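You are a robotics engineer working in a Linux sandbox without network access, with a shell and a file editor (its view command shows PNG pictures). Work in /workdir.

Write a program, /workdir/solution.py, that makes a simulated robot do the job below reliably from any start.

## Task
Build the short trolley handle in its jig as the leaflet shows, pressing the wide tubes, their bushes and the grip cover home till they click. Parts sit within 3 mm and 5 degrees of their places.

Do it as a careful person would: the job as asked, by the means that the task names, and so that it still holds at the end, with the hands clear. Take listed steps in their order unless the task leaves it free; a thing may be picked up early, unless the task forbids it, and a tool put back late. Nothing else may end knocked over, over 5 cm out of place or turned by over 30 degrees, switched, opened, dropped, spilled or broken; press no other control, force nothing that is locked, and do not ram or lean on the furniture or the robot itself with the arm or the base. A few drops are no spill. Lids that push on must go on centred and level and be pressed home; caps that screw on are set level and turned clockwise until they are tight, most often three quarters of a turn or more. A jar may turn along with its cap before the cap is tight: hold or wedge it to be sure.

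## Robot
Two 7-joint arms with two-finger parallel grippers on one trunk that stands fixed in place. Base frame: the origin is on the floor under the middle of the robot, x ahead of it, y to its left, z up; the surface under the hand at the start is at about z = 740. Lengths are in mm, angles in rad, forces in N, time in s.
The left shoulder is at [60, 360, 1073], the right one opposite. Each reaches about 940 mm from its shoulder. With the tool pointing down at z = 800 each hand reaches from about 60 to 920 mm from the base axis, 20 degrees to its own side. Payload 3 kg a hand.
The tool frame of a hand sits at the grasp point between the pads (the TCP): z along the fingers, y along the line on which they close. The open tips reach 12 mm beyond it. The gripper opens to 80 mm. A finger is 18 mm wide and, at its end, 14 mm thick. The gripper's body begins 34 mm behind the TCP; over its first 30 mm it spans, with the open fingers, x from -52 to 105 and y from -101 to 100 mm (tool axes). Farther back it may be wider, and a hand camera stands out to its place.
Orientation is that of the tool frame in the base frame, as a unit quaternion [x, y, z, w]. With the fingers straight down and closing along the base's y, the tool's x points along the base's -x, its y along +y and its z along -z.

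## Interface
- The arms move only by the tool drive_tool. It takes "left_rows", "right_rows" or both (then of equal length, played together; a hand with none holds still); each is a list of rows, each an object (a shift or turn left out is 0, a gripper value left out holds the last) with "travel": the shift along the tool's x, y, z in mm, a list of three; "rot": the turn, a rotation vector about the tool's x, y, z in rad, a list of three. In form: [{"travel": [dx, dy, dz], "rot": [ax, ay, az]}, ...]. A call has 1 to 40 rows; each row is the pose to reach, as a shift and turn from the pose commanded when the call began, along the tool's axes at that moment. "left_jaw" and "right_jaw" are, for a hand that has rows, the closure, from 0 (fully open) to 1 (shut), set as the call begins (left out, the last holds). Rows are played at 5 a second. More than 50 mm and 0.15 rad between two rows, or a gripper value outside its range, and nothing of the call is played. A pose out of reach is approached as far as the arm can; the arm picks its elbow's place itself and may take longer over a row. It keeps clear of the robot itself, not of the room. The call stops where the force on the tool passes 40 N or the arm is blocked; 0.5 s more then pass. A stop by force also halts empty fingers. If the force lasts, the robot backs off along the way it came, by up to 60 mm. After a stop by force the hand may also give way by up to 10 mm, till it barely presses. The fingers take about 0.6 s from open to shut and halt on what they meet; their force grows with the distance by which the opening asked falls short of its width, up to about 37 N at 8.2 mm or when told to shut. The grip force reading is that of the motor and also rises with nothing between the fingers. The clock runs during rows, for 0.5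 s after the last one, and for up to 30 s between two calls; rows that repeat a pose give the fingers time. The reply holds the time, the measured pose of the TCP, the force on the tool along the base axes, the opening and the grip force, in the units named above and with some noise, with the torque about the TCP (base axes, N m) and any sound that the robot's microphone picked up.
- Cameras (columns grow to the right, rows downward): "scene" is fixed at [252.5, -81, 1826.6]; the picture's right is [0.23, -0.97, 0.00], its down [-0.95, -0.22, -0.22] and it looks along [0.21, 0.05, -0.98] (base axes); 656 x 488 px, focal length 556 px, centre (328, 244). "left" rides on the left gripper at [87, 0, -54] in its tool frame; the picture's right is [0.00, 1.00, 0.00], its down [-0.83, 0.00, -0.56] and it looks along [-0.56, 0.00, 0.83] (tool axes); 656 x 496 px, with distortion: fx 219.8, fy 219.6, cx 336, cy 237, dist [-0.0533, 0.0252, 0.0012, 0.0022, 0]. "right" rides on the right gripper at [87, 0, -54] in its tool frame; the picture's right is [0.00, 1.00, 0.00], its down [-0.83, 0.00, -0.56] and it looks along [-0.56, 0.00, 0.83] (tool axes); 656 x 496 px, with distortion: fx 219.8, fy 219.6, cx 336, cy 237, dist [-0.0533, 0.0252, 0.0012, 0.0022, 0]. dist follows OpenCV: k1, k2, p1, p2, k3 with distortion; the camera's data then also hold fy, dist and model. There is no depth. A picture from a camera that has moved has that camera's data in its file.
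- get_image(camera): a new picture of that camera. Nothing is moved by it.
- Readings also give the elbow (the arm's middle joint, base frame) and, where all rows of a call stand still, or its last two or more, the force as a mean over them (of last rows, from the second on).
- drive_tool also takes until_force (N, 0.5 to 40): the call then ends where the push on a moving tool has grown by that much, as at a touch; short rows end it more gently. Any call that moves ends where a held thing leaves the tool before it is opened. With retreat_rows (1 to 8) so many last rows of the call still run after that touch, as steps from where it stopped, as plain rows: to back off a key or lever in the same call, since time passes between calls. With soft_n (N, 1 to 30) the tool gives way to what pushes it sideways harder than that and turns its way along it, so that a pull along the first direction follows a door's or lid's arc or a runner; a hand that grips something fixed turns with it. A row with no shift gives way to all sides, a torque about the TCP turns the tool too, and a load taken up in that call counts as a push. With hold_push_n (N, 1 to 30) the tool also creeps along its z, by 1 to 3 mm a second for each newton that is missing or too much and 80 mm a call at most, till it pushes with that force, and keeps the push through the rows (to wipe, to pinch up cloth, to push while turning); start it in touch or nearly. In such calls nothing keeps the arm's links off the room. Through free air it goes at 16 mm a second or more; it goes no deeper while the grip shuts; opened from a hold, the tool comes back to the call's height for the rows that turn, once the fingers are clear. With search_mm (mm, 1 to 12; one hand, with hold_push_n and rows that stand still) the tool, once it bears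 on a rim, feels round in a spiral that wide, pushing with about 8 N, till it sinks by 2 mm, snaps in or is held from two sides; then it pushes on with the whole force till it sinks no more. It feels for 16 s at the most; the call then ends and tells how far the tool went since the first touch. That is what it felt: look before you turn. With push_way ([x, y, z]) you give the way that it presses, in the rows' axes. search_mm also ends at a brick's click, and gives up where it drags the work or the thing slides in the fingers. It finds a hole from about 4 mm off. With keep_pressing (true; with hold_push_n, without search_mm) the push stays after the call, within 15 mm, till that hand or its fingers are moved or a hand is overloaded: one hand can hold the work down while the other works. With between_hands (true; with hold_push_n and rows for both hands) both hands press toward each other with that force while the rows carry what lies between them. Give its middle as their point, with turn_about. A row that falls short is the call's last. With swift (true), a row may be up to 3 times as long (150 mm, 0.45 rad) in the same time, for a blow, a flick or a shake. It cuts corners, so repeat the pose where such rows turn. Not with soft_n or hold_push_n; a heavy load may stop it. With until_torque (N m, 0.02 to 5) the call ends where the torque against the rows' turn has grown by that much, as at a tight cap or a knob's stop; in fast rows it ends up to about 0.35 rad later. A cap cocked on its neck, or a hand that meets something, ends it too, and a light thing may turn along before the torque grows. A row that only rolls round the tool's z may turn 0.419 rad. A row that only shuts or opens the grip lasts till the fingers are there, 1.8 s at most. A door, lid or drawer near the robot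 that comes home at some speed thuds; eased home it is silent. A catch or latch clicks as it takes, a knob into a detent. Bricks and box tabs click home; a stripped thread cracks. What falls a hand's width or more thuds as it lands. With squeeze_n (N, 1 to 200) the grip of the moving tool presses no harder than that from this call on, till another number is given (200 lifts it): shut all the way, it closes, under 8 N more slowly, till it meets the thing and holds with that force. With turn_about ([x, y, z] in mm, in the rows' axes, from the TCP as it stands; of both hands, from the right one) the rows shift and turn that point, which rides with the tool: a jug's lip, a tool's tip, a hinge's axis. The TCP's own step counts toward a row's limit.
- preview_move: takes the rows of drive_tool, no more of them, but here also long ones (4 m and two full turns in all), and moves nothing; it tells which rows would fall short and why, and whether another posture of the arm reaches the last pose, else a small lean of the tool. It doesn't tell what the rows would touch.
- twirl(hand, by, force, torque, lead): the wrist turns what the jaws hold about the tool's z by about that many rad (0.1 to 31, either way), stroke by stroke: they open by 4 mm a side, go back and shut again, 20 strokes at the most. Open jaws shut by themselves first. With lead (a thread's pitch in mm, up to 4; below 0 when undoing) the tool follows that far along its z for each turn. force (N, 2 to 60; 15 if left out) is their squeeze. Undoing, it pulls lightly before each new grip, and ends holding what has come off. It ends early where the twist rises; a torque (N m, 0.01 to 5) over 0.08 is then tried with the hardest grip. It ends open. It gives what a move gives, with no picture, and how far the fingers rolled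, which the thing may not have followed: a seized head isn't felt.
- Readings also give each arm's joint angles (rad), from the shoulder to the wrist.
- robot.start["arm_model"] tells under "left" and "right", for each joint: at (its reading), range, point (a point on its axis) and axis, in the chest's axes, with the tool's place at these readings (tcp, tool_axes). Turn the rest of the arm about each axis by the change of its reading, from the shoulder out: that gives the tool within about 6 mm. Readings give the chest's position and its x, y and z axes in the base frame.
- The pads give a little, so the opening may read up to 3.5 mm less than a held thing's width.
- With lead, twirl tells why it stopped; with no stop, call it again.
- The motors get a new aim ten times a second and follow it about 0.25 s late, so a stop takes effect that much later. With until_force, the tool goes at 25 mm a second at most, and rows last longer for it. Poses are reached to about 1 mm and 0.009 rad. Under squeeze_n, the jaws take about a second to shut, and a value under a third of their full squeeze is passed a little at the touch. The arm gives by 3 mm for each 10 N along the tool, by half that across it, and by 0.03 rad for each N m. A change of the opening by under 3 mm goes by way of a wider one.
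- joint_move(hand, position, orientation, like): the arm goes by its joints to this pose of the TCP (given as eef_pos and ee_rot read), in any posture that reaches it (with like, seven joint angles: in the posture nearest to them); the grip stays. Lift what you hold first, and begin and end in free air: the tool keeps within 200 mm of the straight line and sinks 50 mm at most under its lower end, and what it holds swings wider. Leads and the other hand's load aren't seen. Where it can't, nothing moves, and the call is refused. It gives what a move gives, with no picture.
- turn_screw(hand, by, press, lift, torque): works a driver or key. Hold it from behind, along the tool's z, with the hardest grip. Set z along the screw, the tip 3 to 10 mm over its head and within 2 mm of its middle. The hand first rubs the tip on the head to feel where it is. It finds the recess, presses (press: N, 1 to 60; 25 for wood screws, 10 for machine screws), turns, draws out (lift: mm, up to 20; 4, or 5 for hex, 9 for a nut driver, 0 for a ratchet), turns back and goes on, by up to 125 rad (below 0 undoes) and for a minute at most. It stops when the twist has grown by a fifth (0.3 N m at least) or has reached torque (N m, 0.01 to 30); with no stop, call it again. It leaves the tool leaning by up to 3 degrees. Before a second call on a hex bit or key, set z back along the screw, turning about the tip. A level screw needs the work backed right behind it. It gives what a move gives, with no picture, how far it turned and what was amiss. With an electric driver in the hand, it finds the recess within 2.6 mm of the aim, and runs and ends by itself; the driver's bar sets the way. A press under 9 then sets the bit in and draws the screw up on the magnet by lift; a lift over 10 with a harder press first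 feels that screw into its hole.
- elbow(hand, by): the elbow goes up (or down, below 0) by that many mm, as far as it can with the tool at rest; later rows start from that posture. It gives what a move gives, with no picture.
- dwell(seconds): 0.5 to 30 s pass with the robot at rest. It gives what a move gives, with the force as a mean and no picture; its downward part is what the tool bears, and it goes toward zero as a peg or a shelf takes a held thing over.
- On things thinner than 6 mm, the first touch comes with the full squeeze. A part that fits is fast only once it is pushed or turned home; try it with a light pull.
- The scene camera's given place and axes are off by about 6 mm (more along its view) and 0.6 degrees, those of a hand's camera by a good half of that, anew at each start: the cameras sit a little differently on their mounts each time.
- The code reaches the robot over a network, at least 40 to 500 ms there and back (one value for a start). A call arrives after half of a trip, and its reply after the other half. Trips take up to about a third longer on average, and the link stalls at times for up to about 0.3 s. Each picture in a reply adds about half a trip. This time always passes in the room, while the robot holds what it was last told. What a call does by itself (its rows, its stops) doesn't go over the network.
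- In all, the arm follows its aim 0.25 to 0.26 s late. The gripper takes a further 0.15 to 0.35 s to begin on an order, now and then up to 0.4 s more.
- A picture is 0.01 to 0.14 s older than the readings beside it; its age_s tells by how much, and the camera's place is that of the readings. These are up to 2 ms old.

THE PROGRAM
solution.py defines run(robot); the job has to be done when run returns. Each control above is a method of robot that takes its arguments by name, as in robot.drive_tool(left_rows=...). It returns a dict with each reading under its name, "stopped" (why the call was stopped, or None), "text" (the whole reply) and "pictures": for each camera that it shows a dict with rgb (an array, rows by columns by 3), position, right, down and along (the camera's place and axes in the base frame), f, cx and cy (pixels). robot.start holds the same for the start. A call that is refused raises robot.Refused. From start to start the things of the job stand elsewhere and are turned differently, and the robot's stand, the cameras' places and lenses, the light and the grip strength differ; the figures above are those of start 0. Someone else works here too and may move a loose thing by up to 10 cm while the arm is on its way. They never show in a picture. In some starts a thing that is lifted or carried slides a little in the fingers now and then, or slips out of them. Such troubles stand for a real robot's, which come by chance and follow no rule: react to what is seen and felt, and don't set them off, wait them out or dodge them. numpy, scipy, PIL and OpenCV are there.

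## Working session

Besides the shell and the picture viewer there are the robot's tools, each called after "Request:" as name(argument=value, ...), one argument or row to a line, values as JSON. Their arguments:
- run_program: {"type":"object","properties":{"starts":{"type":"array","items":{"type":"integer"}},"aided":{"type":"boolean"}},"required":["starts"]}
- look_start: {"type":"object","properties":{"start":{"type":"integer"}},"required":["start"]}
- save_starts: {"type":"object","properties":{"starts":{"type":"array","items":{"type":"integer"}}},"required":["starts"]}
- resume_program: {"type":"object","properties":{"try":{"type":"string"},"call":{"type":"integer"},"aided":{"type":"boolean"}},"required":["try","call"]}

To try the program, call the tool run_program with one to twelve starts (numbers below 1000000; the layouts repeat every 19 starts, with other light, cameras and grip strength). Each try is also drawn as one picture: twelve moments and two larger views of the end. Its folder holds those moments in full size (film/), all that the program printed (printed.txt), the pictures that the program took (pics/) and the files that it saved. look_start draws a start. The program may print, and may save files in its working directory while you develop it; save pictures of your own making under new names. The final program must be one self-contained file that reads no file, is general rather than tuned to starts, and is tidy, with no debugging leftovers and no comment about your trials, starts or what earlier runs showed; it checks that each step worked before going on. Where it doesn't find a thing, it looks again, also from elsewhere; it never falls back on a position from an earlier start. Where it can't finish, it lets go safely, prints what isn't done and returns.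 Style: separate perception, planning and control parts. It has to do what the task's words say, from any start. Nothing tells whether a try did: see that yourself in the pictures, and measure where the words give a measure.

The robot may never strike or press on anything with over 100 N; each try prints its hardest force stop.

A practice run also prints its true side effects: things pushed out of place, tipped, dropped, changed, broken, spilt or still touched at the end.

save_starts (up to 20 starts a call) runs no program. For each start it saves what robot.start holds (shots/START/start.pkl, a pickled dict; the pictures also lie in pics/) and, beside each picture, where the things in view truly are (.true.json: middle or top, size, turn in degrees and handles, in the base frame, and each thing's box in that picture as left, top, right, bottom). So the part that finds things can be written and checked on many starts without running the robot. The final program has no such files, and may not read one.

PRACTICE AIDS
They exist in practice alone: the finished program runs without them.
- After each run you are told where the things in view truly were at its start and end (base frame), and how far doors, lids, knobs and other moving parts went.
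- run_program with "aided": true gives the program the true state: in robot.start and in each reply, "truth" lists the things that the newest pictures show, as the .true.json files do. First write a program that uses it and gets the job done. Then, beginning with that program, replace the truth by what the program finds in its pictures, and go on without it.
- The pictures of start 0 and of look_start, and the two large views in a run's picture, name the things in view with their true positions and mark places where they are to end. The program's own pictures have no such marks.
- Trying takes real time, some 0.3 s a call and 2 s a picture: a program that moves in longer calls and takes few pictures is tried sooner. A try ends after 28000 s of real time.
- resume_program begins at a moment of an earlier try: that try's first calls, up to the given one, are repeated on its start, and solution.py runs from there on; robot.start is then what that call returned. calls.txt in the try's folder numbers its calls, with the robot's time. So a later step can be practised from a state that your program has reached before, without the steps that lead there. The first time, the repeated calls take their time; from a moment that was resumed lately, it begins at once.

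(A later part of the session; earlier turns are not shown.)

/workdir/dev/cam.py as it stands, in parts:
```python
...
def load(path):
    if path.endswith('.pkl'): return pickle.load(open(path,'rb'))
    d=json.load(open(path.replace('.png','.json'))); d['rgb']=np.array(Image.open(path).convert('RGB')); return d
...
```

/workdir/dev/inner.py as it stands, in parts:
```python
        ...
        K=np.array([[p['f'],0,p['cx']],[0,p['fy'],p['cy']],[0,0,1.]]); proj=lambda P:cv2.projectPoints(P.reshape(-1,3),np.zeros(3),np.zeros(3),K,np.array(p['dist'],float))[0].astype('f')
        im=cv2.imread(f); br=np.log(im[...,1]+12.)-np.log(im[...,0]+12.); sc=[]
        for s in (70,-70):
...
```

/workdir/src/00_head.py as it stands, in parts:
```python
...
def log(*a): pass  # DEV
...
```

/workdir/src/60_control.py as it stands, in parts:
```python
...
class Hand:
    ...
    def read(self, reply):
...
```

View /workdir/pics/m.png

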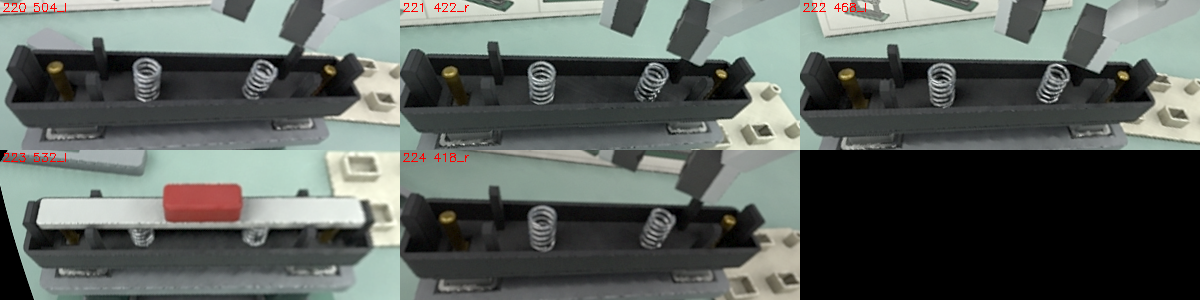

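Request:
run_program(
  starts=[225,226,227,228,229],
)

```text
start 225: the program ran to its end; ended at 840 s after 427 calls; force stops 0; side effects: none; picture: runs/044_start225/film.png
truly, at the start (base frame, mm): foot bracket middle [626.0, 118.0, 757.0], turned -126.0 degrees; top bezel middle [629.0, 332.0, 746.0], turned -80.0 degrees; grip shell middle [720.0, 329.0, 762.0], turned -90.0 degrees; button bar middle [634.0, -196.0, 750.0], turned -78.0 degrees; narrow tube middle [786.0, -196.0, 808.0], turned -98.0 degrees; push rod middle [778.0, -255.0, 800.0], turned -98.0 degrees; return spring middle [698.0, -211.0, 751.0], turned 79.0 degrees; narrow tube middle [846.0, -204.0, 808.0], turned -98.0 degrees; push rod middle [837.0, -264.0, 800.0], turned -98.0 degrees; return spring middle [907.0, -326.0, 751.0], turned -173.0 degrees; grip cover middle [855.0, 352.0, 749.0], turned -162.0 degrees; wide tube middle [892.0, 101.0, 780.0], turned 164.0 degrees; guide bush middle [613.0, -29.0, 751.0], turned 23.0 degrees; wide tube middle [582.0, -82.0, 780.0], turned -107.0 degrees; guide bush middle [637.0, -393.0, 751.0], turned -106.0 degrees; spring stand middle [695.0, -302.0, 748.0], turned -90.0 degrees
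truly, at the end (base frame, mm): foot bracket middle [736.0, 50.0, 767.0], turned -90.0 degrees; top bezel middle [736.0, 50.0, 854.0], turned -90.0 degrees; grip shell middle [736.0, 50.0, 896.0], turned -90.0 degrees; button bar middle [736.0, 50.0, 922.0], turned -90.0 degrees; narrow tube middle [735.0, -20.0, 826.0], turned -90.0 degrees; narrow tube middle [735.0, 120.0, 826.0], turned -90.0 degrees; grip cover middle [736.0, 50.0, 914.0], turned 90.0 degrees; wide tube middle [736.0, 120.0, 806.0], turned 90.0 degrees; guide bush middle [736.0, 120.0, 849.0], turned -90.0 degrees; wide tube middle [736.0, -20.0, 806.0], turned -90.0 degrees; guide bush middle [736.0, -20.0, 849.0], turned -90.0 degrees
return spring: the part has slid in the fingers
grip cover: the part has slid in the fingers
The handle is built.

start 226: the program ran to its end; ended at 930 s after 420 calls; force stops 0; side effects: none; picture: runs/044_start226/film.png
truly, at the start (base frame, mm): foot bracket middle [466.0, 335.0, 757.0], turned -79.0 degrees; top bezel middle [542.0, 325.0, 746.0], turned -92.0 degrees; grip shell middle [622.0, 364.0, 762.0], turned -85.0 degrees; button bar middle [508.0, -175.0, 750.0], turned -48.0 degrees; narrow tube middle [639.0, -228.0, 808.0], turned -90.0 degrees; push rod middle [638.0, -288.0, 800.0], turned -90.0 degrees; return spring middle [584.0, -283.0, 751.0], turned -55.0 degrees; narrow tube middle [699.0, -228.0, 808.0], turned -90.0 degrees; push rod middle [698.0, -288.0, 800.0], turned -90.0 degrees; return spring middle [445.0, -349.0, 751.0], turned -120.0 degrees; grip cover middle [702.0, 211.0, 749.0], turned 90.0 degrees; wide tube middle [771.0, 94.0, 780.0], turned -81.0 degrees; guide bush middle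 [684.0, 48.0, 751.0], turned -175.0 degrees; wide tube middle [482.0, 179.0, 780.0], turned 60.0 degrees; guide bush middle [717.0, -24.0, 751.0], turned -58.0 degrees; spring stand middle [545.0, -302.0, 748.0], turned -90.0 degrees
truly, at the end (base frame, mm): foot bracket middle [585.0, 50.0, 767.0], turned -90.0 degrees; top bezel middle [586.0, 50.0, 854.0], turned -90.0 degrees; grip shell middle [585.0, 50.0, 896.0], turned -90.0 degrees; button bar middle [586.0, 50.0, 922.0], turned -90.0 degrees; narrow tube middle [585.0, -20.0, 826.0], turned -90.0 degrees; narrow tube middle [585.0, 120.0, 826.0], turned -90.0 degrees; grip cover middle [585.0, 50.0, 914.0], turned 90.0 degrees; wide tube middle [585.0, -20.0, 806.0], turned -90.0 degrees; guide bush middle [585.0, 120.0, 849.0], turned -90.0 degrees; wide tube middle [585.0, 120.0, 806.0], turned 90.0 degrees; guide bush middle [585.0, -20.0, 849.0], turned -90.0 degrees
The handle is built.

start 227: the program ran to its end; ended at 832 s after 412 calls; force stops 0; side effects: none; picture: runs/044_start227/film.png
truly, at the start (base frame, mm): foot bracket middle [451.0, 314.0, 757.0], turned -93.0 degrees; top bezel middle [552.0, 440.0, 746.0], turned -87.0 degrees; grip shell middle [623.0, 356.0, 762.0], turned -84.0 degrees; button bar middle [473.0, 46.0, 750.0], turned 42.0 degrees; narrow tube middle [628.0, -185.0, 808.0], turned -94.0 degrees; push rod middle [624.0, -244.0, 800.0], turned -94.0 degrees; return spring middle [652.0, -23.0, 751.0], turned -73.0 degrees; narrow tube middle [688.0, -189.0, 808.0], turned -94.0 degrees; push rod middle [684.0, -249.0, 800.0], turned -94.0 degrees; return spring middle [697.0, -19.0, 751.0], turned -6.0 degrees; grip cover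 middle [705.0, 356.0, 749.0], turned -92.0 degrees; wide tube middle [660.0, -369.0, 780.0], turned -136.0 degrees; guide bush middle [670.0, 155.0, 751.0], turned 11.0 degrees; wide tube middle [787.0, -147.0, 780.0], turned 27.0 degrees; guide bush middle [442.0, -191.0, 751.0], turned -10.0 degrees; tube stand middle [659.0, -183.0, 755.0], turned -94.0 degrees
truly, at the end (base frame, mm): foot bracket middle [586.0, 100.0, 767.0], turned -90.0 degrees; top bezel middle [586.0, 101.0, 854.0], turned -90.0 degrees; grip shell middle [586.0, 100.0, 896.0], turned -90.0 degrees; button bar middle [586.0, 100.0, 922.0], turned 90.0 degrees; narrow tube middle [586.0, 30.0, 826.0], turned -90.0 degrees; narrow tube middle [586.0, 170.0, 826.0], turned -90.0 degrees; grip cover middle [586.0, 100.0, 914.0], turned -90.0 degrees; wide tube middle [586.0, 30.0, 806.0], turned -90.0 degrees; guide bush middle [586.0, 30.0, 849.0], turned 90.0 degrees; wide tube middle [586.0, 170.0, 806.0], turned -90.0 degrees; guide bush middle [586.0, 170.0, 849.0], turned 90.0 degrees
The handle is built.

start 228: the program ran to its end; ended at 1008 s after 449 calls; force stops 0; side effects: none; picture: runs/044_start228/film.png
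truly, at the start (base frame, mm): foot bracket middle [419.0, 268.0, 757.0], turned -96.0 degrees; top bezel middle [505.0, 308.0, 746.0], turned -88.0 degrees; grip shell middle [577.0, 226.0, 762.0], turned 88.0 degrees; button bar middle [444.0, -226.0, 750.0], turned 174.0 degrees; narrow tube middle [576.0, -276.0, 808.0], turned -88.0 degrees; push rod middle [579.0, -336.0, 800.0], turned -88.0 degrees; return spring middle [460.0, -271.0, 751.0], turned 56.0 degrees; narrow tube middle [636.0, -274.0, 808.0], turned -88.0 degrees; push rod middle [639.0, -334.0, 800.0], turned -88.0 degrees; return spring middle [786.0, -329.0, 751.0], turned -7.0 degrees; grip cover middle [677.0, 150.0, 749.0], turned 68.0 degrees; wide tube middle [627.0, -130.0, 780.0], turned -136.0 degrees; guide bush middle [414.0, -67.0, 751.0], turned 110.0 degrees; wide tube middle [712.0, -20.0, 780.0], turned 39.0 degrees; guide bush middle [734.0, -306.0, 751.0], turned 178.0 degrees; spring stand middle [495.0, -352.0, 748.0], turned -90.0 degrees
truly, at the end (base frame, mm): foot bracket middle [535.0, 0.0, 767.0], turned -90.0 degrees; top bezel middle [536.0, 0.0, 854.0], turned -90.0 degrees; grip shell middle [535.0, 0.0, 896.0], turned 90.0 degrees; button bar middle [535.0, -1.0, 922.0], turned -90.0 degrees; narrow tube middle [535.0, 70.0, 826.0], turned -90.0 degrees; narrow tube middle [536.0, -70.0, 826.0], turned -90.0 degrees; grip cover middle [535.0, 0.0, 914.0], turned 90.0 degrees; wide tube middle [535.0, -70.0, 806.0], turned -90.0 degrees; guide bush middle [535.0, -70.0, 849.0], turned 90.0 degrees; wide tube middle [535.0, 70.0, 806.0], turned 90.0 degrees; guide bush middle [535.0, 70.0, 849.0], turned 90.0 degrees
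grip shell: the part is not where it was
The handle is built.

start 229: the program ran to its end; ended at 1029 s after 454 calls; force stops 0; side effects: none; picture: runs/044_start229/film.png
truly, at the start (base frame, mm): foot bracket middle [503.0, 475.0, 757.0], turned -95.0 degrees; top bezel middle [594.0, 476.0, 746.0], turned -85.0 degrees; grip shell middle [663.0, 481.0, 762.0], turned -87.0 degrees; button bar middle [801.0, -263.0, 750.0], turned -134.0 degrees; narrow tube middle [711.0, -67.0, 808.0], turned -83.0 degrees; push rod middle [718.0, -126.0, 800.0], turned -83.0 degrees; return spring middle [583.0, -38.0, 751.0], turned -164.0 degrees; narrow tube middle [770.0, -60.0, 808.0], turned -83.0 degrees; push rod middle [777.0, -119.0, 800.0], turned -83.0 degrees; return spring middle [815.0, 112.0, 751.0], turned -149.0 degrees; grip cover middle [808.0, 365.0, 749.0], turned -89.0 degrees; wide tube middle [599.0, 22.0, 750.0], turned -82.0 degrees; guide bush middle [524.0, 302.0, 751.0], turned 48.0 degrees; wide tube middle [530.0, 241.0, 780.0], turned -151.0 degrees; guide bush middle [525.0, -290.0, 751.0], turned 58.0 degrees; spring stand middle [595.0, -152.0, 748.0], turned -90.0 degrees
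truly, at the end (base frame, mm): foot bracket middle [635.0, 200.0, 767.0], turned -90.0 degrees; top bezel middle [635.0, 201.0, 854.0], turned -90.0 degrees; grip shell middle [635.0, 200.0, 896.0], turned -90.0 degrees; button bar middle [636.0, 199.0, 922.0], turned -90.0 degrees; narrow tube middle [636.0, 130.0, 826.0], turned -90.0 degrees; narrow tube middle [635.0, 270.0, 826.0], turned -90.0 degrees; grip cover middle [635.0, 200.0, 914.0], turned -90.0 degrees; wide tube middle [635.0, 270.0, 806.0], turned -91.0 degrees; guide bush middle [635.0, 130.0, 849.0], turned 90.0 degrees; wide tube middle [635.0, 130.0, 806.0], turned 90.0 degrees; guide bush middle [635.0, 270.0, 849.0], turned 90.0 degrees
return spring: the part has slid in the fingers
return spring: the part has slid in the fingers
The handle is built.
```

```bash
cd /workdir; python dev/inner.py 044_start225:736:50 044_start226:585:50 044_start227:586:100 044_start228:535:0 044_start229:635:200; head -c 600 runs/044_start225/calls.txt; for d in runs/04[34]*; do echo $d $(grep -ci 'snap\|click' $d/calls.txt); done
```

```text
1 3.0 s drive_tool
2 4.7 s drive_tool
3 4.8 s get_image
4 9.0 s drive_tool
5 9.2 s get_image
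6 12.9 s drive_tool
7 13.1 s get_image
8 16.8 s drive_tool
9 16.9 s get_image
10 19.9 s drive_tool
11 20.0 s get_image
12 22.2 s drive_tool
13 22.4 s get_image
14 27.3 s drive_tool
15 27.4 s get_image
16 30.1 s drive_tool
17 30.3 s get_image
18 33.2 s drive_tool
19 33.4 s get_image
20 36.5 s drive_tool
21 36.6 s get_image
22 38.5 s drive_tool
23 43.1 s drive_tool
24 43.3 s get_image
25 45.9 s drive_tool
26 46.0 s get_image
27 50.2 s drive_tool
28 50.3 s get_image
29 53.3 s drive_tool
30 53.4 s get_imagruns/043_start220 0
runs/043_start221 0
runs/043_start222 0
runs/043_start223 0
runs/043_start224 0
runs/044_start225 0
runs/044_start226 0
runs/044_start227 0
runs/044_start228 0
runs/044_start229 0
```

View /workdir/pics/m.png

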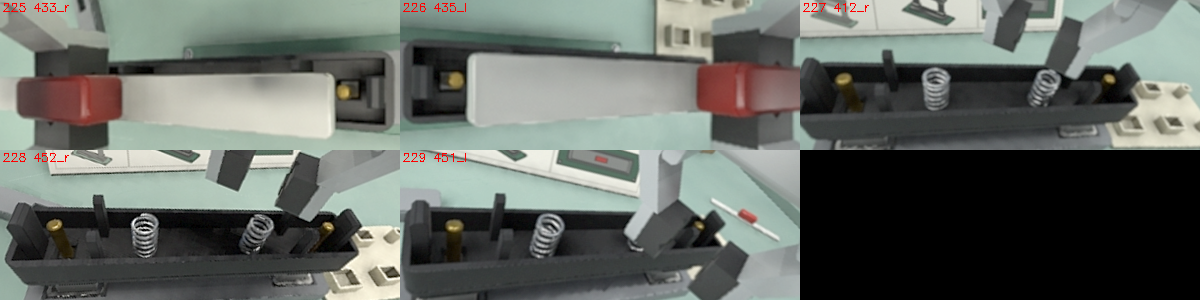

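```bash
cd /workdir; python - <<'E'
s=open('dev/inner.py').read()
s=s.replace("br=np.log(im[...,1]+12.)-np.log(im[...,0]+12.);","br=(np.log(im[...,1]+12.)-np.log(im[...,0]+12.))*(cv2.dilate((np.log(im[...,2]+12.)-np.log(im[...,1]+12.)>.55).astype('u1'),np.ones((15,15)))==0);")
open('dev/inner.py','w').write(s)
E
python dev/inner.py 044_start225:736:50 044_start226:585:50 044_start229:635:200
```

```text
(no output)
```

View /workdir/pics/m.png

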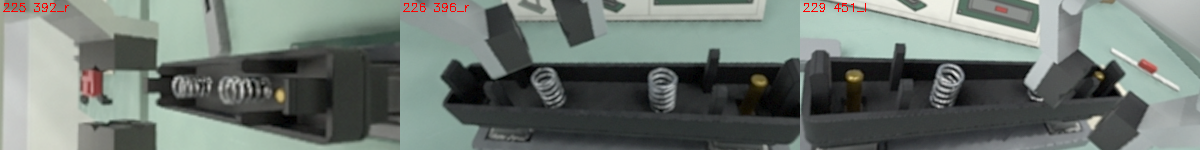

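```bash
cd /workdir; python - <<'E'
import glob,json,numpy as np,cv2
out=[]
for f in sorted(glob.glob('runs/044_start225/pics/*.png')):
    k=int(f.split('/')[-1][:3])
    if not 360<=k<=440: continue
    p=json.load(open(f[:-3]+'json')); R=np.array([p['right'],p['down'],p['along']]); q=R@(np.array([736,120,905.])-p['position'])
    if q[2]<40 or np.linalg.norm(q)>260: continue
    K=np.array([[p['f'],0,p['cx']],[0,p['fy'],p['cy']],[0,0,1.]]); u,v=cv2.projectPoints(q[None],np.zeros(3),np.zeros(3),K,np.array(p['dist'],float))[0].ravel()
    if not (0<u<656 and 0<v<420): continue
    t=cv2.resize(cv2.getRectSubPix(cv2.imread(f),(100,100),(u,v)),(200,200),interpolation=cv2.INTER_CUBIC); t=(255*(t/255.)**.7).astype('u1'); cv2.putText(t,str(k),(2,12),0,.5,(0,0,255)); out.append(t)
cv2.imwrite('pics/m.png',np.hstack(out[-6:]))
E
```

```text
(no output)
```

View /workdir/pics/m.png

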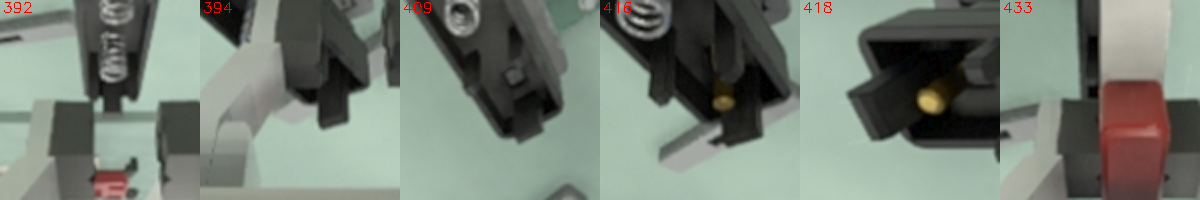

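Request:
run_program(
  starts=[230,231,232,233,234],
)

```text
start 230: the program ran to its end; ended at 870 s after 443 calls; force stops 0; side effects: none; picture: runs/045_start230/film.png
truly, at the start (base frame, mm): foot bracket middle [459.0, 417.0, 757.0], turned -95.0 degrees; top bezel middle [593.0, 519.0, 746.0], turned 92.0 degrees; grip shell middle [599.0, 332.0, 762.0], turned 147.0 degrees; button bar middle [454.0, -204.0, 750.0], turned -82.0 degrees; narrow tube middle [657.0, -32.0, 808.0], turned -118.0 degrees; push rod middle [629.0, -85.0, 800.0], turned -118.0 degrees; return spring middle [497.0, 118.0, 751.0], turned -97.0 degrees; narrow tube middle [710.0, -60.0, 808.0], turned -118.0 degrees; push rod middle [682.0, -113.0, 800.0], turned -118.0 degrees; return spring middle [740.0, -245.0, 751.0], turned 59.0 degrees; grip cover middle [746.0, 523.0, 749.0], turned 51.0 degrees; wide tube middle [486.0, 179.0, 780.0], turned 91.0 degrees; guide bush middle [703.0, 209.0, 751.0], turned -149.0 degrees; wide tube middle [695.0, -242.0, 780.0], turned -143.0 degrees; guide bush middle [481.0, -62.0, 751.0], turned -49.0 degrees; spring stand middle [545.0, -202.0, 748.0], turned -90.0 degrees
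truly, at the end (base frame, mm): foot bracket middle [586.0, 149.0, 767.0], turned 90.0 degrees; top bezel middle [585.0, 150.0, 854.0], turned 90.0 degrees; grip shell middle [586.0, 149.0, 896.0], turned 90.0 degrees; button bar middle [587.0, 148.0, 922.0], turned -90.0 degrees; narrow tube middle [586.0, 79.0, 826.0], turned -90.0 degrees; narrow tube middle [586.0, 219.0, 826.0], turned -90.0 degrees; grip cover middle [586.0, 149.0, 914.0], turned -90.0 degrees; wide tube middle [586.0, 219.0, 806.0], turned 90.0 degrees; guide bush middle [586.0, 219.0, 849.0], turned -90.0 degrees; wide tube middle [586.0, 79.0, 806.0], turned -90.0 degrees; guide bush middle [586.0, 79.0, 849.0], turned -90.0 degrees
The handle is built.

start 231: the program ran to its end; ended at 851 s after 426 calls; force stops 0; side effects: none; picture: runs/045_start231/film.png
truly, at the start (base frame, mm): foot bracket middle [414.0, 188.0, 757.0], turned -87.0 degrees; top bezel middle [569.0, 405.0, 746.0], turned -22.0 degrees; grip shell middle [567.0, 246.0, 762.0], turned 89.0 degrees; button bar middle [420.0, -384.0, 750.0], turned -86.0 degrees; narrow tube middle [627.0, -227.0, 808.0], turned -96.0 degrees; push rod middle [621.0, -286.0, 800.0], turned -96.0 degrees; return spring middle [672.0, -397.0, 751.0], turned 60.0 degrees; narrow tube middle [687.0, -233.0, 808.0], turned -96.0 degrees; push rod middle [681.0, -293.0, 800.0], turned -96.0 degrees; return spring middle [410.0, -140.0, 751.0], turned -68.0 degrees; grip cover middle [664.0, 204.0, 749.0], turned 63.0 degrees; wide tube middle [412.0, -64.0, 780.0], turned -155.0 degrees; guide bush middle [682.0, 30.0, 751.0], turned -127.0 degrees; wide tube middle [424.0, 2.0, 780.0], turned -10.0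 degrees; guide bush middle [618.0, -72.0, 751.0], turned -53.0 degrees; spring stand middle [495.0, -352.0, 748.0], turned -90.0 degrees
truly, at the end (base frame, mm): foot bracket middle [535.0, 0.0, 767.0], turned -90.0 degrees; top bezel middle [535.0, 0.0, 854.0], turned -90.0 degrees; grip shell middle [536.0, 0.0, 896.0], turned 90.0 degrees; button bar middle [536.0, -1.0, 922.0], turned -90.0 degrees; narrow tube middle [536.0, 70.0, 826.0], turned -90.0 degrees; grip cover middle [536.0, 0.0, 914.0], turned 90.0 degrees; wide tube middle [535.0, -70.0, 806.0], turned -90.0 degrees; guide bush middle [535.0, 70.0, 849.0], turned 90.0 degrees; wide tube middle [535.0, 70.0, 806.0], turned -90.0 degrees; guide bush middle [535.0, -70.0, 849.0], turned -90.0 degrees
guide bush: the part is not where it was
The handle is built.

start 232: the program ran to its end; ended at 1160 s after 543 calls; force stops 0; side effects: none; picture: runs/045_start232/film.png
truly, at the start (base frame, mm): foot bracket middle [461.0, 416.0, 757.0], turned -97.0 degrees; top bezel middle [543.0, 446.0, 746.0], turned -97.0 degrees; grip shell middle [621.0, 451.0, 762.0], turned -85.0 degrees; button bar middle [476.0, 129.0, 750.0], turned -80.0 degrees; narrow tube middle [640.0, -87.0, 808.0], turned -99.0 degrees; push rod middle [630.0, -146.0, 800.0], turned -99.0 degrees; return spring middle [855.0, -73.0, 751.0], turned 35.0 degrees; narrow tube middle [699.0, -96.0, 808.0], turned -99.0 degrees; push rod middle [689.0, -156.0, 800.0], turned -99.0 degrees; return spring middle [412.0, 230.0, 751.0], turned 169.0 degrees; grip cover middle [722.0, 440.0, 749.0], turned -107.0 degrees; wide tube middle [697.0, -254.0, 750.0], turned 19.0 degrees; guide bush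 middle [748.0, 90.0, 751.0], turned 97.0 degrees; wide tube middle [744.0, 306.0, 780.0], turned 133.0 degrees; guide bush middle [515.0, -260.0, 751.0], turned -95.0 degrees; tube stand middle [670.0, -88.0, 755.0], turned -99.0 degrees
truly, at the end (base frame, mm): foot bracket middle [585.0, 200.0, 767.0], turned 90.0 degrees; top bezel middle [585.0, 200.0, 854.0], turned -90.0 degrees; grip shell middle [586.0, 200.0, 896.0], turned -90.0 degrees; button bar middle [586.0, 200.0, 922.0], turned -90.0 degrees; narrow tube middle [585.0, 130.0, 826.0], turned -90.0 degrees; narrow tube middle [586.0, 270.0, 826.0], turned -90.0 degrees; grip cover middle [586.0, 200.0, 914.0], turned -90.0 degrees; wide tube middle [585.0, 130.0, 806.0], turned 90.0 degrees; guide bush middle [585.0, 130.0, 849.0], turned 90.0 degrees; wide tube middle [585.0, 270.0, 806.0], turned -90.0 degrees; guide bush middle [585.0, 270.0, 849.0], turned -90.0 degrees
wide tube: the part slipped out of the fingers
grip shell: the part has slid in the fingers
The handle is built.

start 233: the program ran to its end; ended at 866 s after 465 calls; force stops 0; side effects: none; picture: runs/045_start233/film.png
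truly, at the start (base frame, mm): foot bracket middle [466.0, 191.0, 757.0], turned -99.0 degrees; top bezel middle [558.0, 299.0, 746.0], turned -89.0 degrees; grip shell middle [619.0, 244.0, 762.0], turned -94.0 degrees; button bar middle [564.0, -135.0, 750.0], turned 173.0 degrees; narrow tube middle [647.0, -273.0, 808.0], turned -92.0 degrees; push rod middle [644.0, -333.0, 800.0], turned -92.0 degrees; return spring middle [790.0, -262.0, 751.0], turned 150.0 degrees; narrow tube middle [707.0, -275.0, 808.0], turned -92.0 degrees; push rod middle [704.0, -335.0, 800.0], turned -92.0 degrees; return spring middle [529.0, -263.0, 751.0], turned -56.0 degrees; grip cover middle [804.0, 302.0, 749.0], turned 29.0 degrees; wide tube middle [441.0, -292.0, 780.0], turned 39.0 degrees; guide bush middle [463.0, -217.0, 751.0], turned -109.0 degrees; wide tube middle [786.0, -357.0, 780.0], turned -6.0 degrees; guide bush middle [611.0, -420.0, 751.0], turned -54.0 degrees; spring stand middle [545.0, -352.0, 748.0], turned -90.0 degrees
truly, at the end (base frame, mm): foot bracket middle [586.0, 0.0, 767.0], turned -90.0 degrees; top bezel middle [586.0, 1.0, 854.0], turned -90.0 degrees; grip shell middle [586.0, 1.0, 896.0], turned -90.0 degrees; button bar middle [586.0, 1.0, 922.0], turned 90.0 degrees; grip cover middle [586.0, 1.0, 914.0], turned -90.0 degrees; wide tube middle [585.0, -70.0, 806.0], turned 90.0 degrees; guide bush middle [585.0, -70.0, 849.0], turned -90.0 degrees
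The handle is built.

start 234: the program ran to its end; ended at 989 s after 489 calls; force stops 0; side effects: none; picture: runs/045_start234/film.png
truly, at the start (base frame, mm): foot bracket middle [514.0, 313.0, 757.0], turned 100.0 degrees; top bezel middle [619.0, 428.0, 746.0], turned -92.0 degrees; grip shell middle [781.0, 242.0, 762.0], turned 89.0 degrees; button bar middle [517.0, -177.0, 750.0], turned -72.0 degrees; narrow tube middle [679.0, -111.0, 808.0], turned -96.0 degrees; push rod middle [673.0, -171.0, 800.0], turned -96.0 degrees; return spring middle [497.0, 97.0, 751.0], turned -175.0 degrees; narrow tube middle [739.0, -118.0, 808.0], turned -96.0 degrees; push rod middle [733.0, -177.0, 800.0], turned -96.0 degrees; return spring middle [846.0, 5.0, 751.0], turned 19.0 degrees; grip cover middle [709.0, 335.0, 749.0], turned 100.0 degrees; wide tube middle [822.0, -65.0, 780.0], turned -14.0 degrees; guide bush middle [609.0, -292.0, 751.0], turned 126.0 degrees; wide tube middle [833.0, 165.0, 780.0], turned 176.0 degrees; guide bush middle [749.0, 82.0, 751.0], turned -49.0 degrees; spring stand middle [595.0, -202.0, 748.0], turned -90.0 degrees
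truly, at the end (base frame, mm): foot bracket middle [635.0, 150.0, 767.0], turned 90.0 degrees; top bezel middle [635.0, 150.0, 854.0], turned -90.0 degrees; grip shell middle [636.0, 150.0, 896.0], turned 90.0 degrees; button bar middle [636.0, 150.0, 922.0], turned -90.0 degrees; narrow tube middle [636.0, 80.0, 826.0], turned -90.0 degrees; narrow tube middle [636.0, 220.0, 826.0], turned -90.0 degrees; grip cover middle [636.0, 150.0, 914.0], turned 90.0 degrees; wide tube middle [635.0, 220.0, 806.0], turned 90.0 degrees; guide bush middle [635.0, 220.0, 849.0], turned 90.0 degrees; wide tube middle [635.0, 80.0, 806.0], turned 90.0 degrees; guide bush middle [635.0, 80.0, 849.0], turned -90.0 degrees
grip cover: the part has slid in the fingers
The handle is built.
```

Request:
run_program(
  starts=[235,236,237,238,239],
)

```text
start 235: the program ran to its end; ended at 936 s after 466 calls; force stops 0; side effects: none; picture: runs/046_start235/film.png
truly, at the start (base frame, mm): foot bracket middle [514.0, 402.0, 757.0], turned -87.0 degrees; top bezel middle [590.0, 443.0, 746.0], turned 83.0 degrees; grip shell middle [667.0, 355.0, 762.0], turned -89.0 degrees; button bar middle [516.0, -85.0, 750.0], turned 94.0 degrees; narrow tube middle [713.0, -146.0, 808.0], turned -72.0 degrees; push rod middle [731.0, -203.0, 800.0], turned -72.0 degrees; return spring middle [535.0, -207.0, 751.0], turned 10.0 degrees; narrow tube middle [770.0, -128.0, 808.0], turned -72.0 degrees; push rod middle [788.0, -185.0, 800.0], turned -72.0 degrees; return spring middle [551.0, 26.0, 751.0], turned -168.0 degrees; grip cover middle [857.0, 269.0, 749.0], turned 30.0 degrees; wide tube middle [600.0, -106.0, 780.0], turned -90.0 degrees; guide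 bush middle [486.0, 66.0, 751.0], turned 47.0 degrees; wide tube middle [529.0, 126.0, 750.0], turned 83.0 degrees; guide bush middle [610.0, -366.0, 751.0], turned -116.0 degrees; spring stand middle [595.0, -252.0, 748.0], turned -90.0 degrees
truly, at the end (base frame, mm): foot bracket middle [635.0, 100.0, 767.0], turned -90.0 degrees; top bezel middle [635.0, 100.0, 854.0], turned 90.0 degrees; grip shell middle [636.0, 99.0, 896.0], turned -90.0 degrees; button bar middle [635.0, 99.0, 922.0], turned 90.0 degrees; grip cover middle [636.0, 99.0, 914.0], turned -90.0 degrees; wide tube middle [635.0, 30.0, 806.0], turned -90.0 degrees; guide bush middle [635.0, 30.0, 849.0], turned 90.0 degrees; wide tube middle [635.0, 170.0, 806.0], turned -90.0 degrees; guide bush middle [635.0, 170.0, 849.0], turned -90.0 degrees
The handle is built.

start 236: the program ran to its end; ended at 902 s after 452 calls; force stops 0; side effects: none; picture: runs/046_start236/film.png
truly, at the start (base frame, mm): foot bracket middle [402.0, 286.0, 757.0], turned -94.0 degrees; top bezel middle [508.0, 341.0, 746.0], turned 92.0 degrees; grip shell middle [566.0, 315.0, 762.0], turned -89.0 degrees; button bar middle [589.0, -459.0, 750.0], turned -6.0 degrees; narrow tube middle [586.0, -219.0, 808.0], turned -82.0 degrees; push rod middle [595.0, -278.0, 800.0], turned -82.0 degrees; return spring middle [663.0, 42.0, 751.0], turned -80.0 degrees; narrow tube middle [646.0, -210.0, 808.0], turned -82.0 degrees; push rod middle [654.0, -270.0, 800.0], turned -82.0 degrees; return spring middle [614.0, -49.0, 751.0], turned 13.0 degrees; grip cover middle [665.0, 254.0, 749.0], turned 97.0 degrees; wide tube middle [559.0, -371.0, 780.0], turned -122.0 degrees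; guide bush middle [449.0, -160.0, 751.0], turned 165.0 degrees; wide tube middle [655.0, -358.0, 780.0], turned -176.0 degrees; guide bush middle [420.0, 50.0, 751.0], turned -154.0 degrees; spring stand middle [495.0, -302.0, 748.0], turned -90.0 degrees
truly, at the end (base frame, mm): foot bracket middle [536.0, 50.0, 767.0], turned -90.0 degrees; top bezel middle [535.0, 50.0, 854.0], turned 90.0 degrees; grip shell middle [536.0, 50.0, 896.0], turned -90.0 degrees; button bar middle [536.0, 50.0, 922.0], turned 90.0 degrees; narrow tube middle [535.0, 120.0, 826.0], turned -90.0 degrees; narrow tube middle [536.0, -20.0, 826.0], turned -90.0 degrees; grip cover middle [536.0, 50.0, 914.0], turned 90.0 degrees; wide tube middle [535.0, -20.0, 806.0], turned -90.0 degrees; guide bush middle [536.0, 120.0, 849.0], turned 90.0 degrees; wide tube middle [536.0, 120.0, 806.0], turned 90.0 degrees; guide bush middle [535.0, -20.0, 849.0], turned -90.0 degrees
The handle is built.

start 237: the program ran to its end; ended at 944 s after 449 calls; force stops 0; side effects: none; picture: runs/046_start237/film.png
truly, at the start (base frame, mm): foot bracket middle [470.0, 420.0, 757.0], turned 95.0 degrees; top bezel middle [463.0, 148.0, 746.0], turned 113.0 degrees; grip shell middle [585.0, 243.0, 762.0], turned -72.0 degrees; button bar middle [523.0, -90.0, 750.0], turned -78.0 degrees; narrow tube middle [628.0, -278.0, 808.0], turned -89.0 degrees; push rod middle [630.0, -338.0, 800.0], turned -89.0 degrees; return spring middle [696.0, -49.0, 751.0], turned -171.0 degrees; narrow tube middle [688.0, -276.0, 808.0], turned -89.0 degrees; push rod middle [690.0, -336.0, 800.0], turned -89.0 degrees; return spring middle [778.0, -280.0, 751.0], turned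 -179.0 degrees; grip cover middle [737.0, 304.0, 749.0], turned -68.0 degrees; wide tube middle [445.0, -161.0, 780.0], turned 49.0 degrees; guide bush middle [459.0, -34.0, 751.0], turned 168.0 degrees; wide tube middle [755.0, -142.0, 780.0], turned 143.0 degrees; guide bush middle [833.0, -225.0, 751.0], turned 90.0 degrees; spring stand middle [545.0, -352.0, 748.0], turned -90.0 degrees
truly, at the end (base frame, mm): foot bracket middle [585.0, 0.0, 767.0], turned 90.0 degrees; top bezel middle [585.0, 0.0, 854.0], turned 90.0 degrees; grip shell middle [586.0, 0.0, 896.0], turned -90.0 degrees; button bar middle [585.0, 0.0, 922.0], turned -90.0 degrees; narrow tube middle [585.0, -70.0, 826.0], turned -90.0 degrees; narrow tube middle [586.0, 70.0, 826.0], turned -90.0 degrees; grip cover middle [586.0, 0.0, 914.0], turned -90.0 degrees; wide tube middle [585.0, 70.0, 806.0], turned 90.0 degrees; guide bush middle [585.0, 70.0, 849.0], turned 90.0 degrees; wide tube middle [585.0, -70.0, 806.0], turned 90.0 degrees; guide bush middle [585.0, -70.0, 849.0], turned 90.0 degrees
The handle is built.

start 238: the program ran to its end; ended at 993 s after 442 calls; force stops 0; side effects: none; picture: runs/046_start238/film.png
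truly, at the start (base frame, mm): foot bracket middle [637.0, 455.0, 757.0], turned -19.0 degrees; top bezel middle [504.0, 90.0, 746.0], turned 92.0 degrees; grip shell middle [674.0, 283.0, 762.0], turned 102.0 degrees; button bar middle [443.0, 109.0, 750.0], turned 78.0 degrees; narrow tube middle [661.0, -233.0, 808.0], turned -91.0 degrees; push rod middle [660.0, -293.0, 800.0], turned -91.0 degrees; return spring middle [815.0, -275.0, 751.0], turned -73.0 degrees; narrow tube middle [721.0, -234.0, 808.0], turned -91.0 degrees; push rod middle [720.0, -294.0, 800.0], turned -91.0 degrees; return spring middle [525.0, -454.0, 751.0], turned 22.0 degrees; grip cover middle [768.0, 286.0, 749.0], turned -94.0 degrees; wide tube middle [677.0, -23.0, 780.0], turned -93.0 degrees; guide bush middle [748.0, 142.0, 751.0], turned -88.0 degrees; wide tube middle [704.0, 79.0, 780.0], turned -52.0 degrees; guide bush middle [752.0, -66.0, 751.0], turned 119.0 degrees; spring stand middle [545.0, -302.0, 748.0], turned -90.0 degrees
truly, at the end (base frame, mm): foot bracket middle [586.0, 50.0, 767.0], turned -90.0 degrees; top bezel middle [586.0, 50.0, 854.0], turned 90.0 degrees; grip shell middle [586.0, 51.0, 896.0], turned 90.0 degrees; button bar middle [587.0, 51.0, 922.0], turned 90.0 degrees; grip cover middle [586.0, 51.0, 914.0], turned -90.0 degrees; wide tube middle [586.0, 120.0, 806.0], turned 90.0 degrees; guide bush middle [586.0, 120.0, 849.0], turned -90.0 degrees; wide tube middle [585.0, -20.0, 806.0], turned -90.0 degrees; guide bush middle [585.0, -20.0, 849.0], turned 90.0 degrees
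The handle is built.

start 239: the program ran to its end; ended at 1146 s after 471 calls; force stops 0; side effects: none; picture: runs/046_start239/film.png
truly, at the start (base frame, mm): foot bracket middle [495.0, 427.0, 757.0], turned -91.0 degrees; top bezel middle [580.0, 436.0, 746.0], turned -83.0 degrees; grip shell middle [692.0, 502.0, 762.0], turned -77.0 degrees; button bar middle [517.0, 112.0, 750.0], turned 71.0 degrees; narrow tube middle [705.0, -84.0, 808.0], turned -97.0 degrees; push rod middle [698.0, -144.0, 800.0], turned -97.0 degrees; return spring middle [604.0, -232.0, 751.0], turned -43.0 degrees; narrow tube middle [765.0, -92.0, 808.0], turned -97.0 degrees; push rod middle [757.0, -151.0, 800.0], turned -97.0 degrees; return spring middle [704.0, 116.0, 751.0], turned 24.0 degrees; grip cover middle [760.0, 295.0, 749.0], turned -126.0 degrees; wide tube middle [838.0, -107.0, 780.0], turned -177.0 degrees; guide bush middle [726.0, -277.0, 751.0], turned 57.0 degrees; wide tube middle [885.0, -40.0, 780.0], turned -164.0 degrees; guide bush middle [754.0, 157.0, 751.0], turned 126.0 degrees; spring stand middle [595.0, -152.0, 748.0], turned -90.0 degrees
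truly, at the end (base frame, mm): foot bracket middle [635.0, 200.0, 767.0], turned -90.0 degrees; top bezel middle [636.0, 200.0, 854.0], turned -90.0 degrees; grip shell middle [636.0, 199.0, 896.0], turned -90.0 degrees; button bar middle [636.0, 199.0, 922.0], turned 90.0 degrees; narrow tube middle [636.0, 270.0, 826.0], turned -90.0 degrees; narrow tube middle [636.0, 130.0, 826.0], turned -90.0 degrees; grip cover middle [636.0, 199.0, 914.0], turned -90.0 degrees; wide tube middle [636.0, 270.0, 806.0], turned -90.0 degrees; guide bush middle [635.0, 270.0, 849.0], turned -90.0 degrees; wide tube middle [636.0, 130.0, 806.0], turned -90.0 degrees; guide bush middle [636.0, 130.0, 849.0], turned -90.0 degrees
The handle is built.
```

```bash
cd /workdir; python dev/inner.py 045_start230:586:149 045_start231:536:0 045_start232:586:200 045_start233:586:1 045_start234:636:150 046_start235:636:99 046_start236:536:50 046_start237:586:0 046_start238:586:51 046_start239:636:199; ls runs/045_start233/film
```

```text
00_0s.png
01_25s.png
02_51s.png
03_123s.png
04_162s.png
05_208s.png
06_260s.png
07_332s.png
08_414s.png
09_573s.png
10_711s.png
11_866s.png
```

View /workdir/pics/m.png

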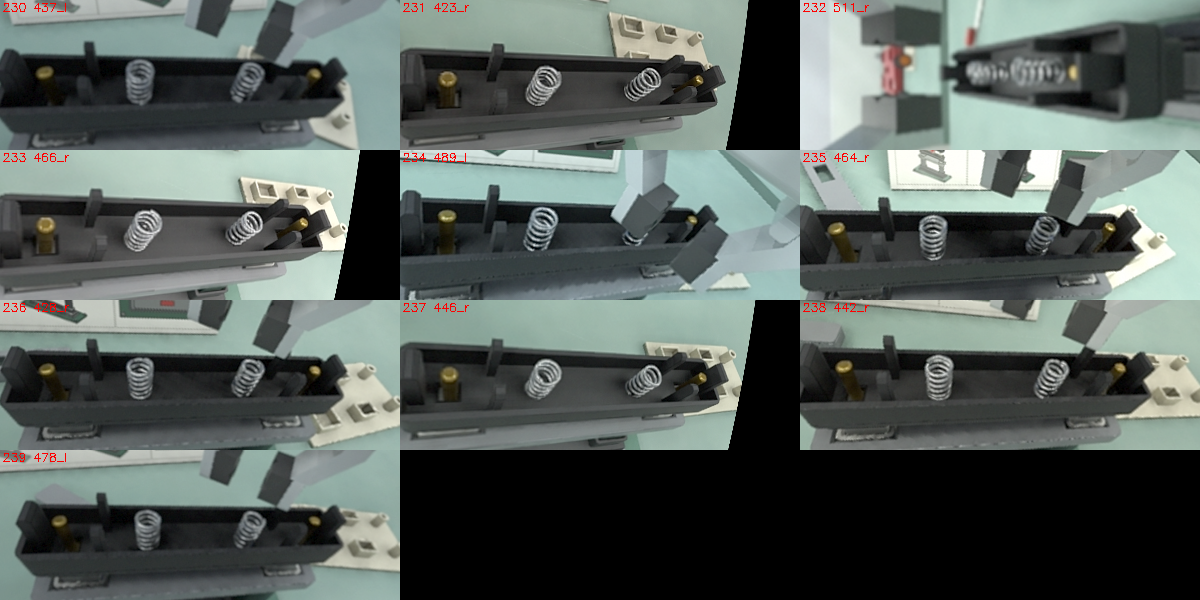

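View /workdir/runs/045_start233/film.png

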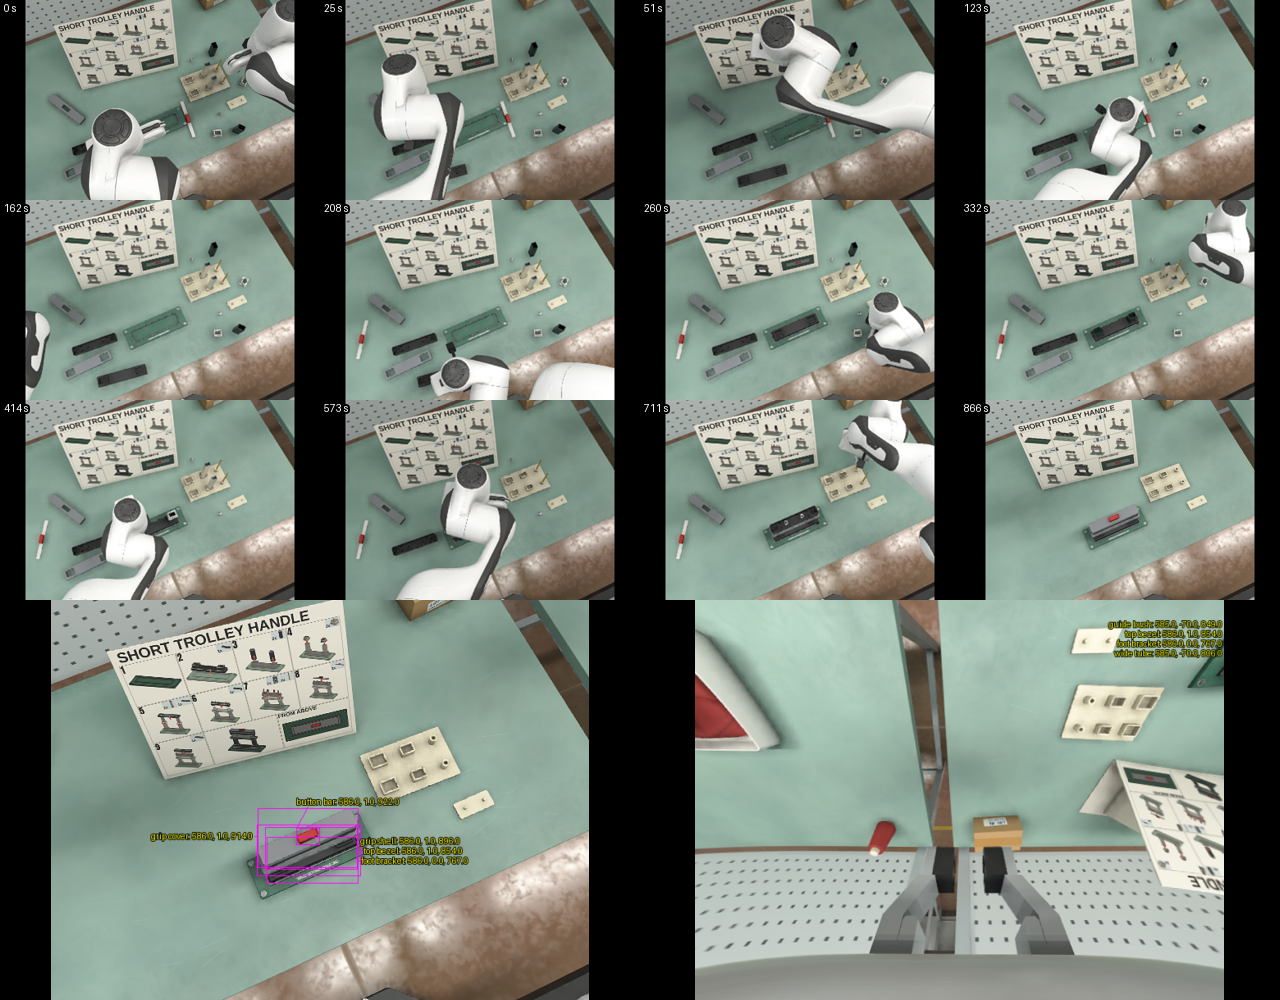

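```bash
cd /workdir; python - <<'E'
import glob,json,numpy as np,cv2
out=[]
for f in sorted(glob.glob('runs/045_start232/pics/*.png')):
    k=int(f.split('/')[-1][:3])
    if not 515<=k<=560: continue
    p=json.load(open(f[:-3]+'json')); R=np.array([p['right'],p['down'],p['along']]); q=R@(np.array([586,270,905.])-p['position'])
    if q[2]<40 or np.linalg.norm(q)>260: continue
    K=np.array([[p['f'],0,p['cx']],[0,p['fy'],p['cy']],[0,0,1.]]); u,v=cv2.projectPoints(q[None],np.zeros(3),np.zeros(3),K,np.array(p['dist'],float))[0].ravel()
    if not (0<u<656 and 0<v<420): continue
    t=cv2.resize(cv2.getRectSubPix(cv2.imread(f),(100,75),(u,v)),(240,180),interpolation=cv2.INTER_CUBIC); t=(255*(t/255.)**.7).astype('u1'); cv2.putText(t,'232 '+str(k),(2,12),0,.5,(0,0,255)); out.append(t)
out=(out+[0*out[0]]*5)[:5]
for f in sorted(glob.glob('runs/043_start223/pics/*.png'))[-10:]:
    t=cv2.resize(cv2.imread(f),(240,180),interpolation=cv2.INTER_AREA); cv2.putText(t,'223 '+f.split('/')[-1][:5],(2,12),0,.5,(0,0,255)); out.append(t)
cv2.imwrite('pics/m.png',np.vstack([np.hstack(out[i:i+5]) for i in (0,5,10)]))
E
cmp solution.py keep/solution_043.py && echo same; cat runs/04[3-6]*/printed.txt | sed 's/.*: //' | sort | uniq -c; grep -n '#' solution.py | grep -iv '====' | cut -c1-150 | grep -i 'start\|trial\|run\|try\|tried'
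```

```text
same
     20 The handle is built.
      1 the fingers met something
      9 the part has slid in the fingers
      3 the part is not where it was
      4 the part slipped out of the fingers
52:# Geometry: poses are 4 x 4 matrices, lengths mm, angles rad
381:    entry: float            # how far over its seat it first meets the others
```

View /workdir/pics/m.png

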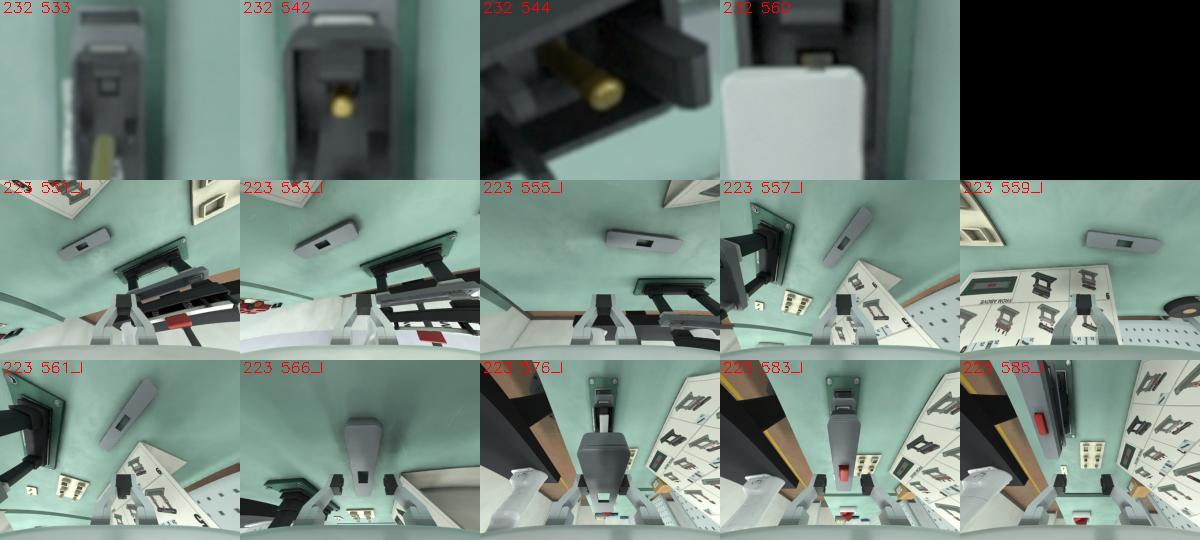

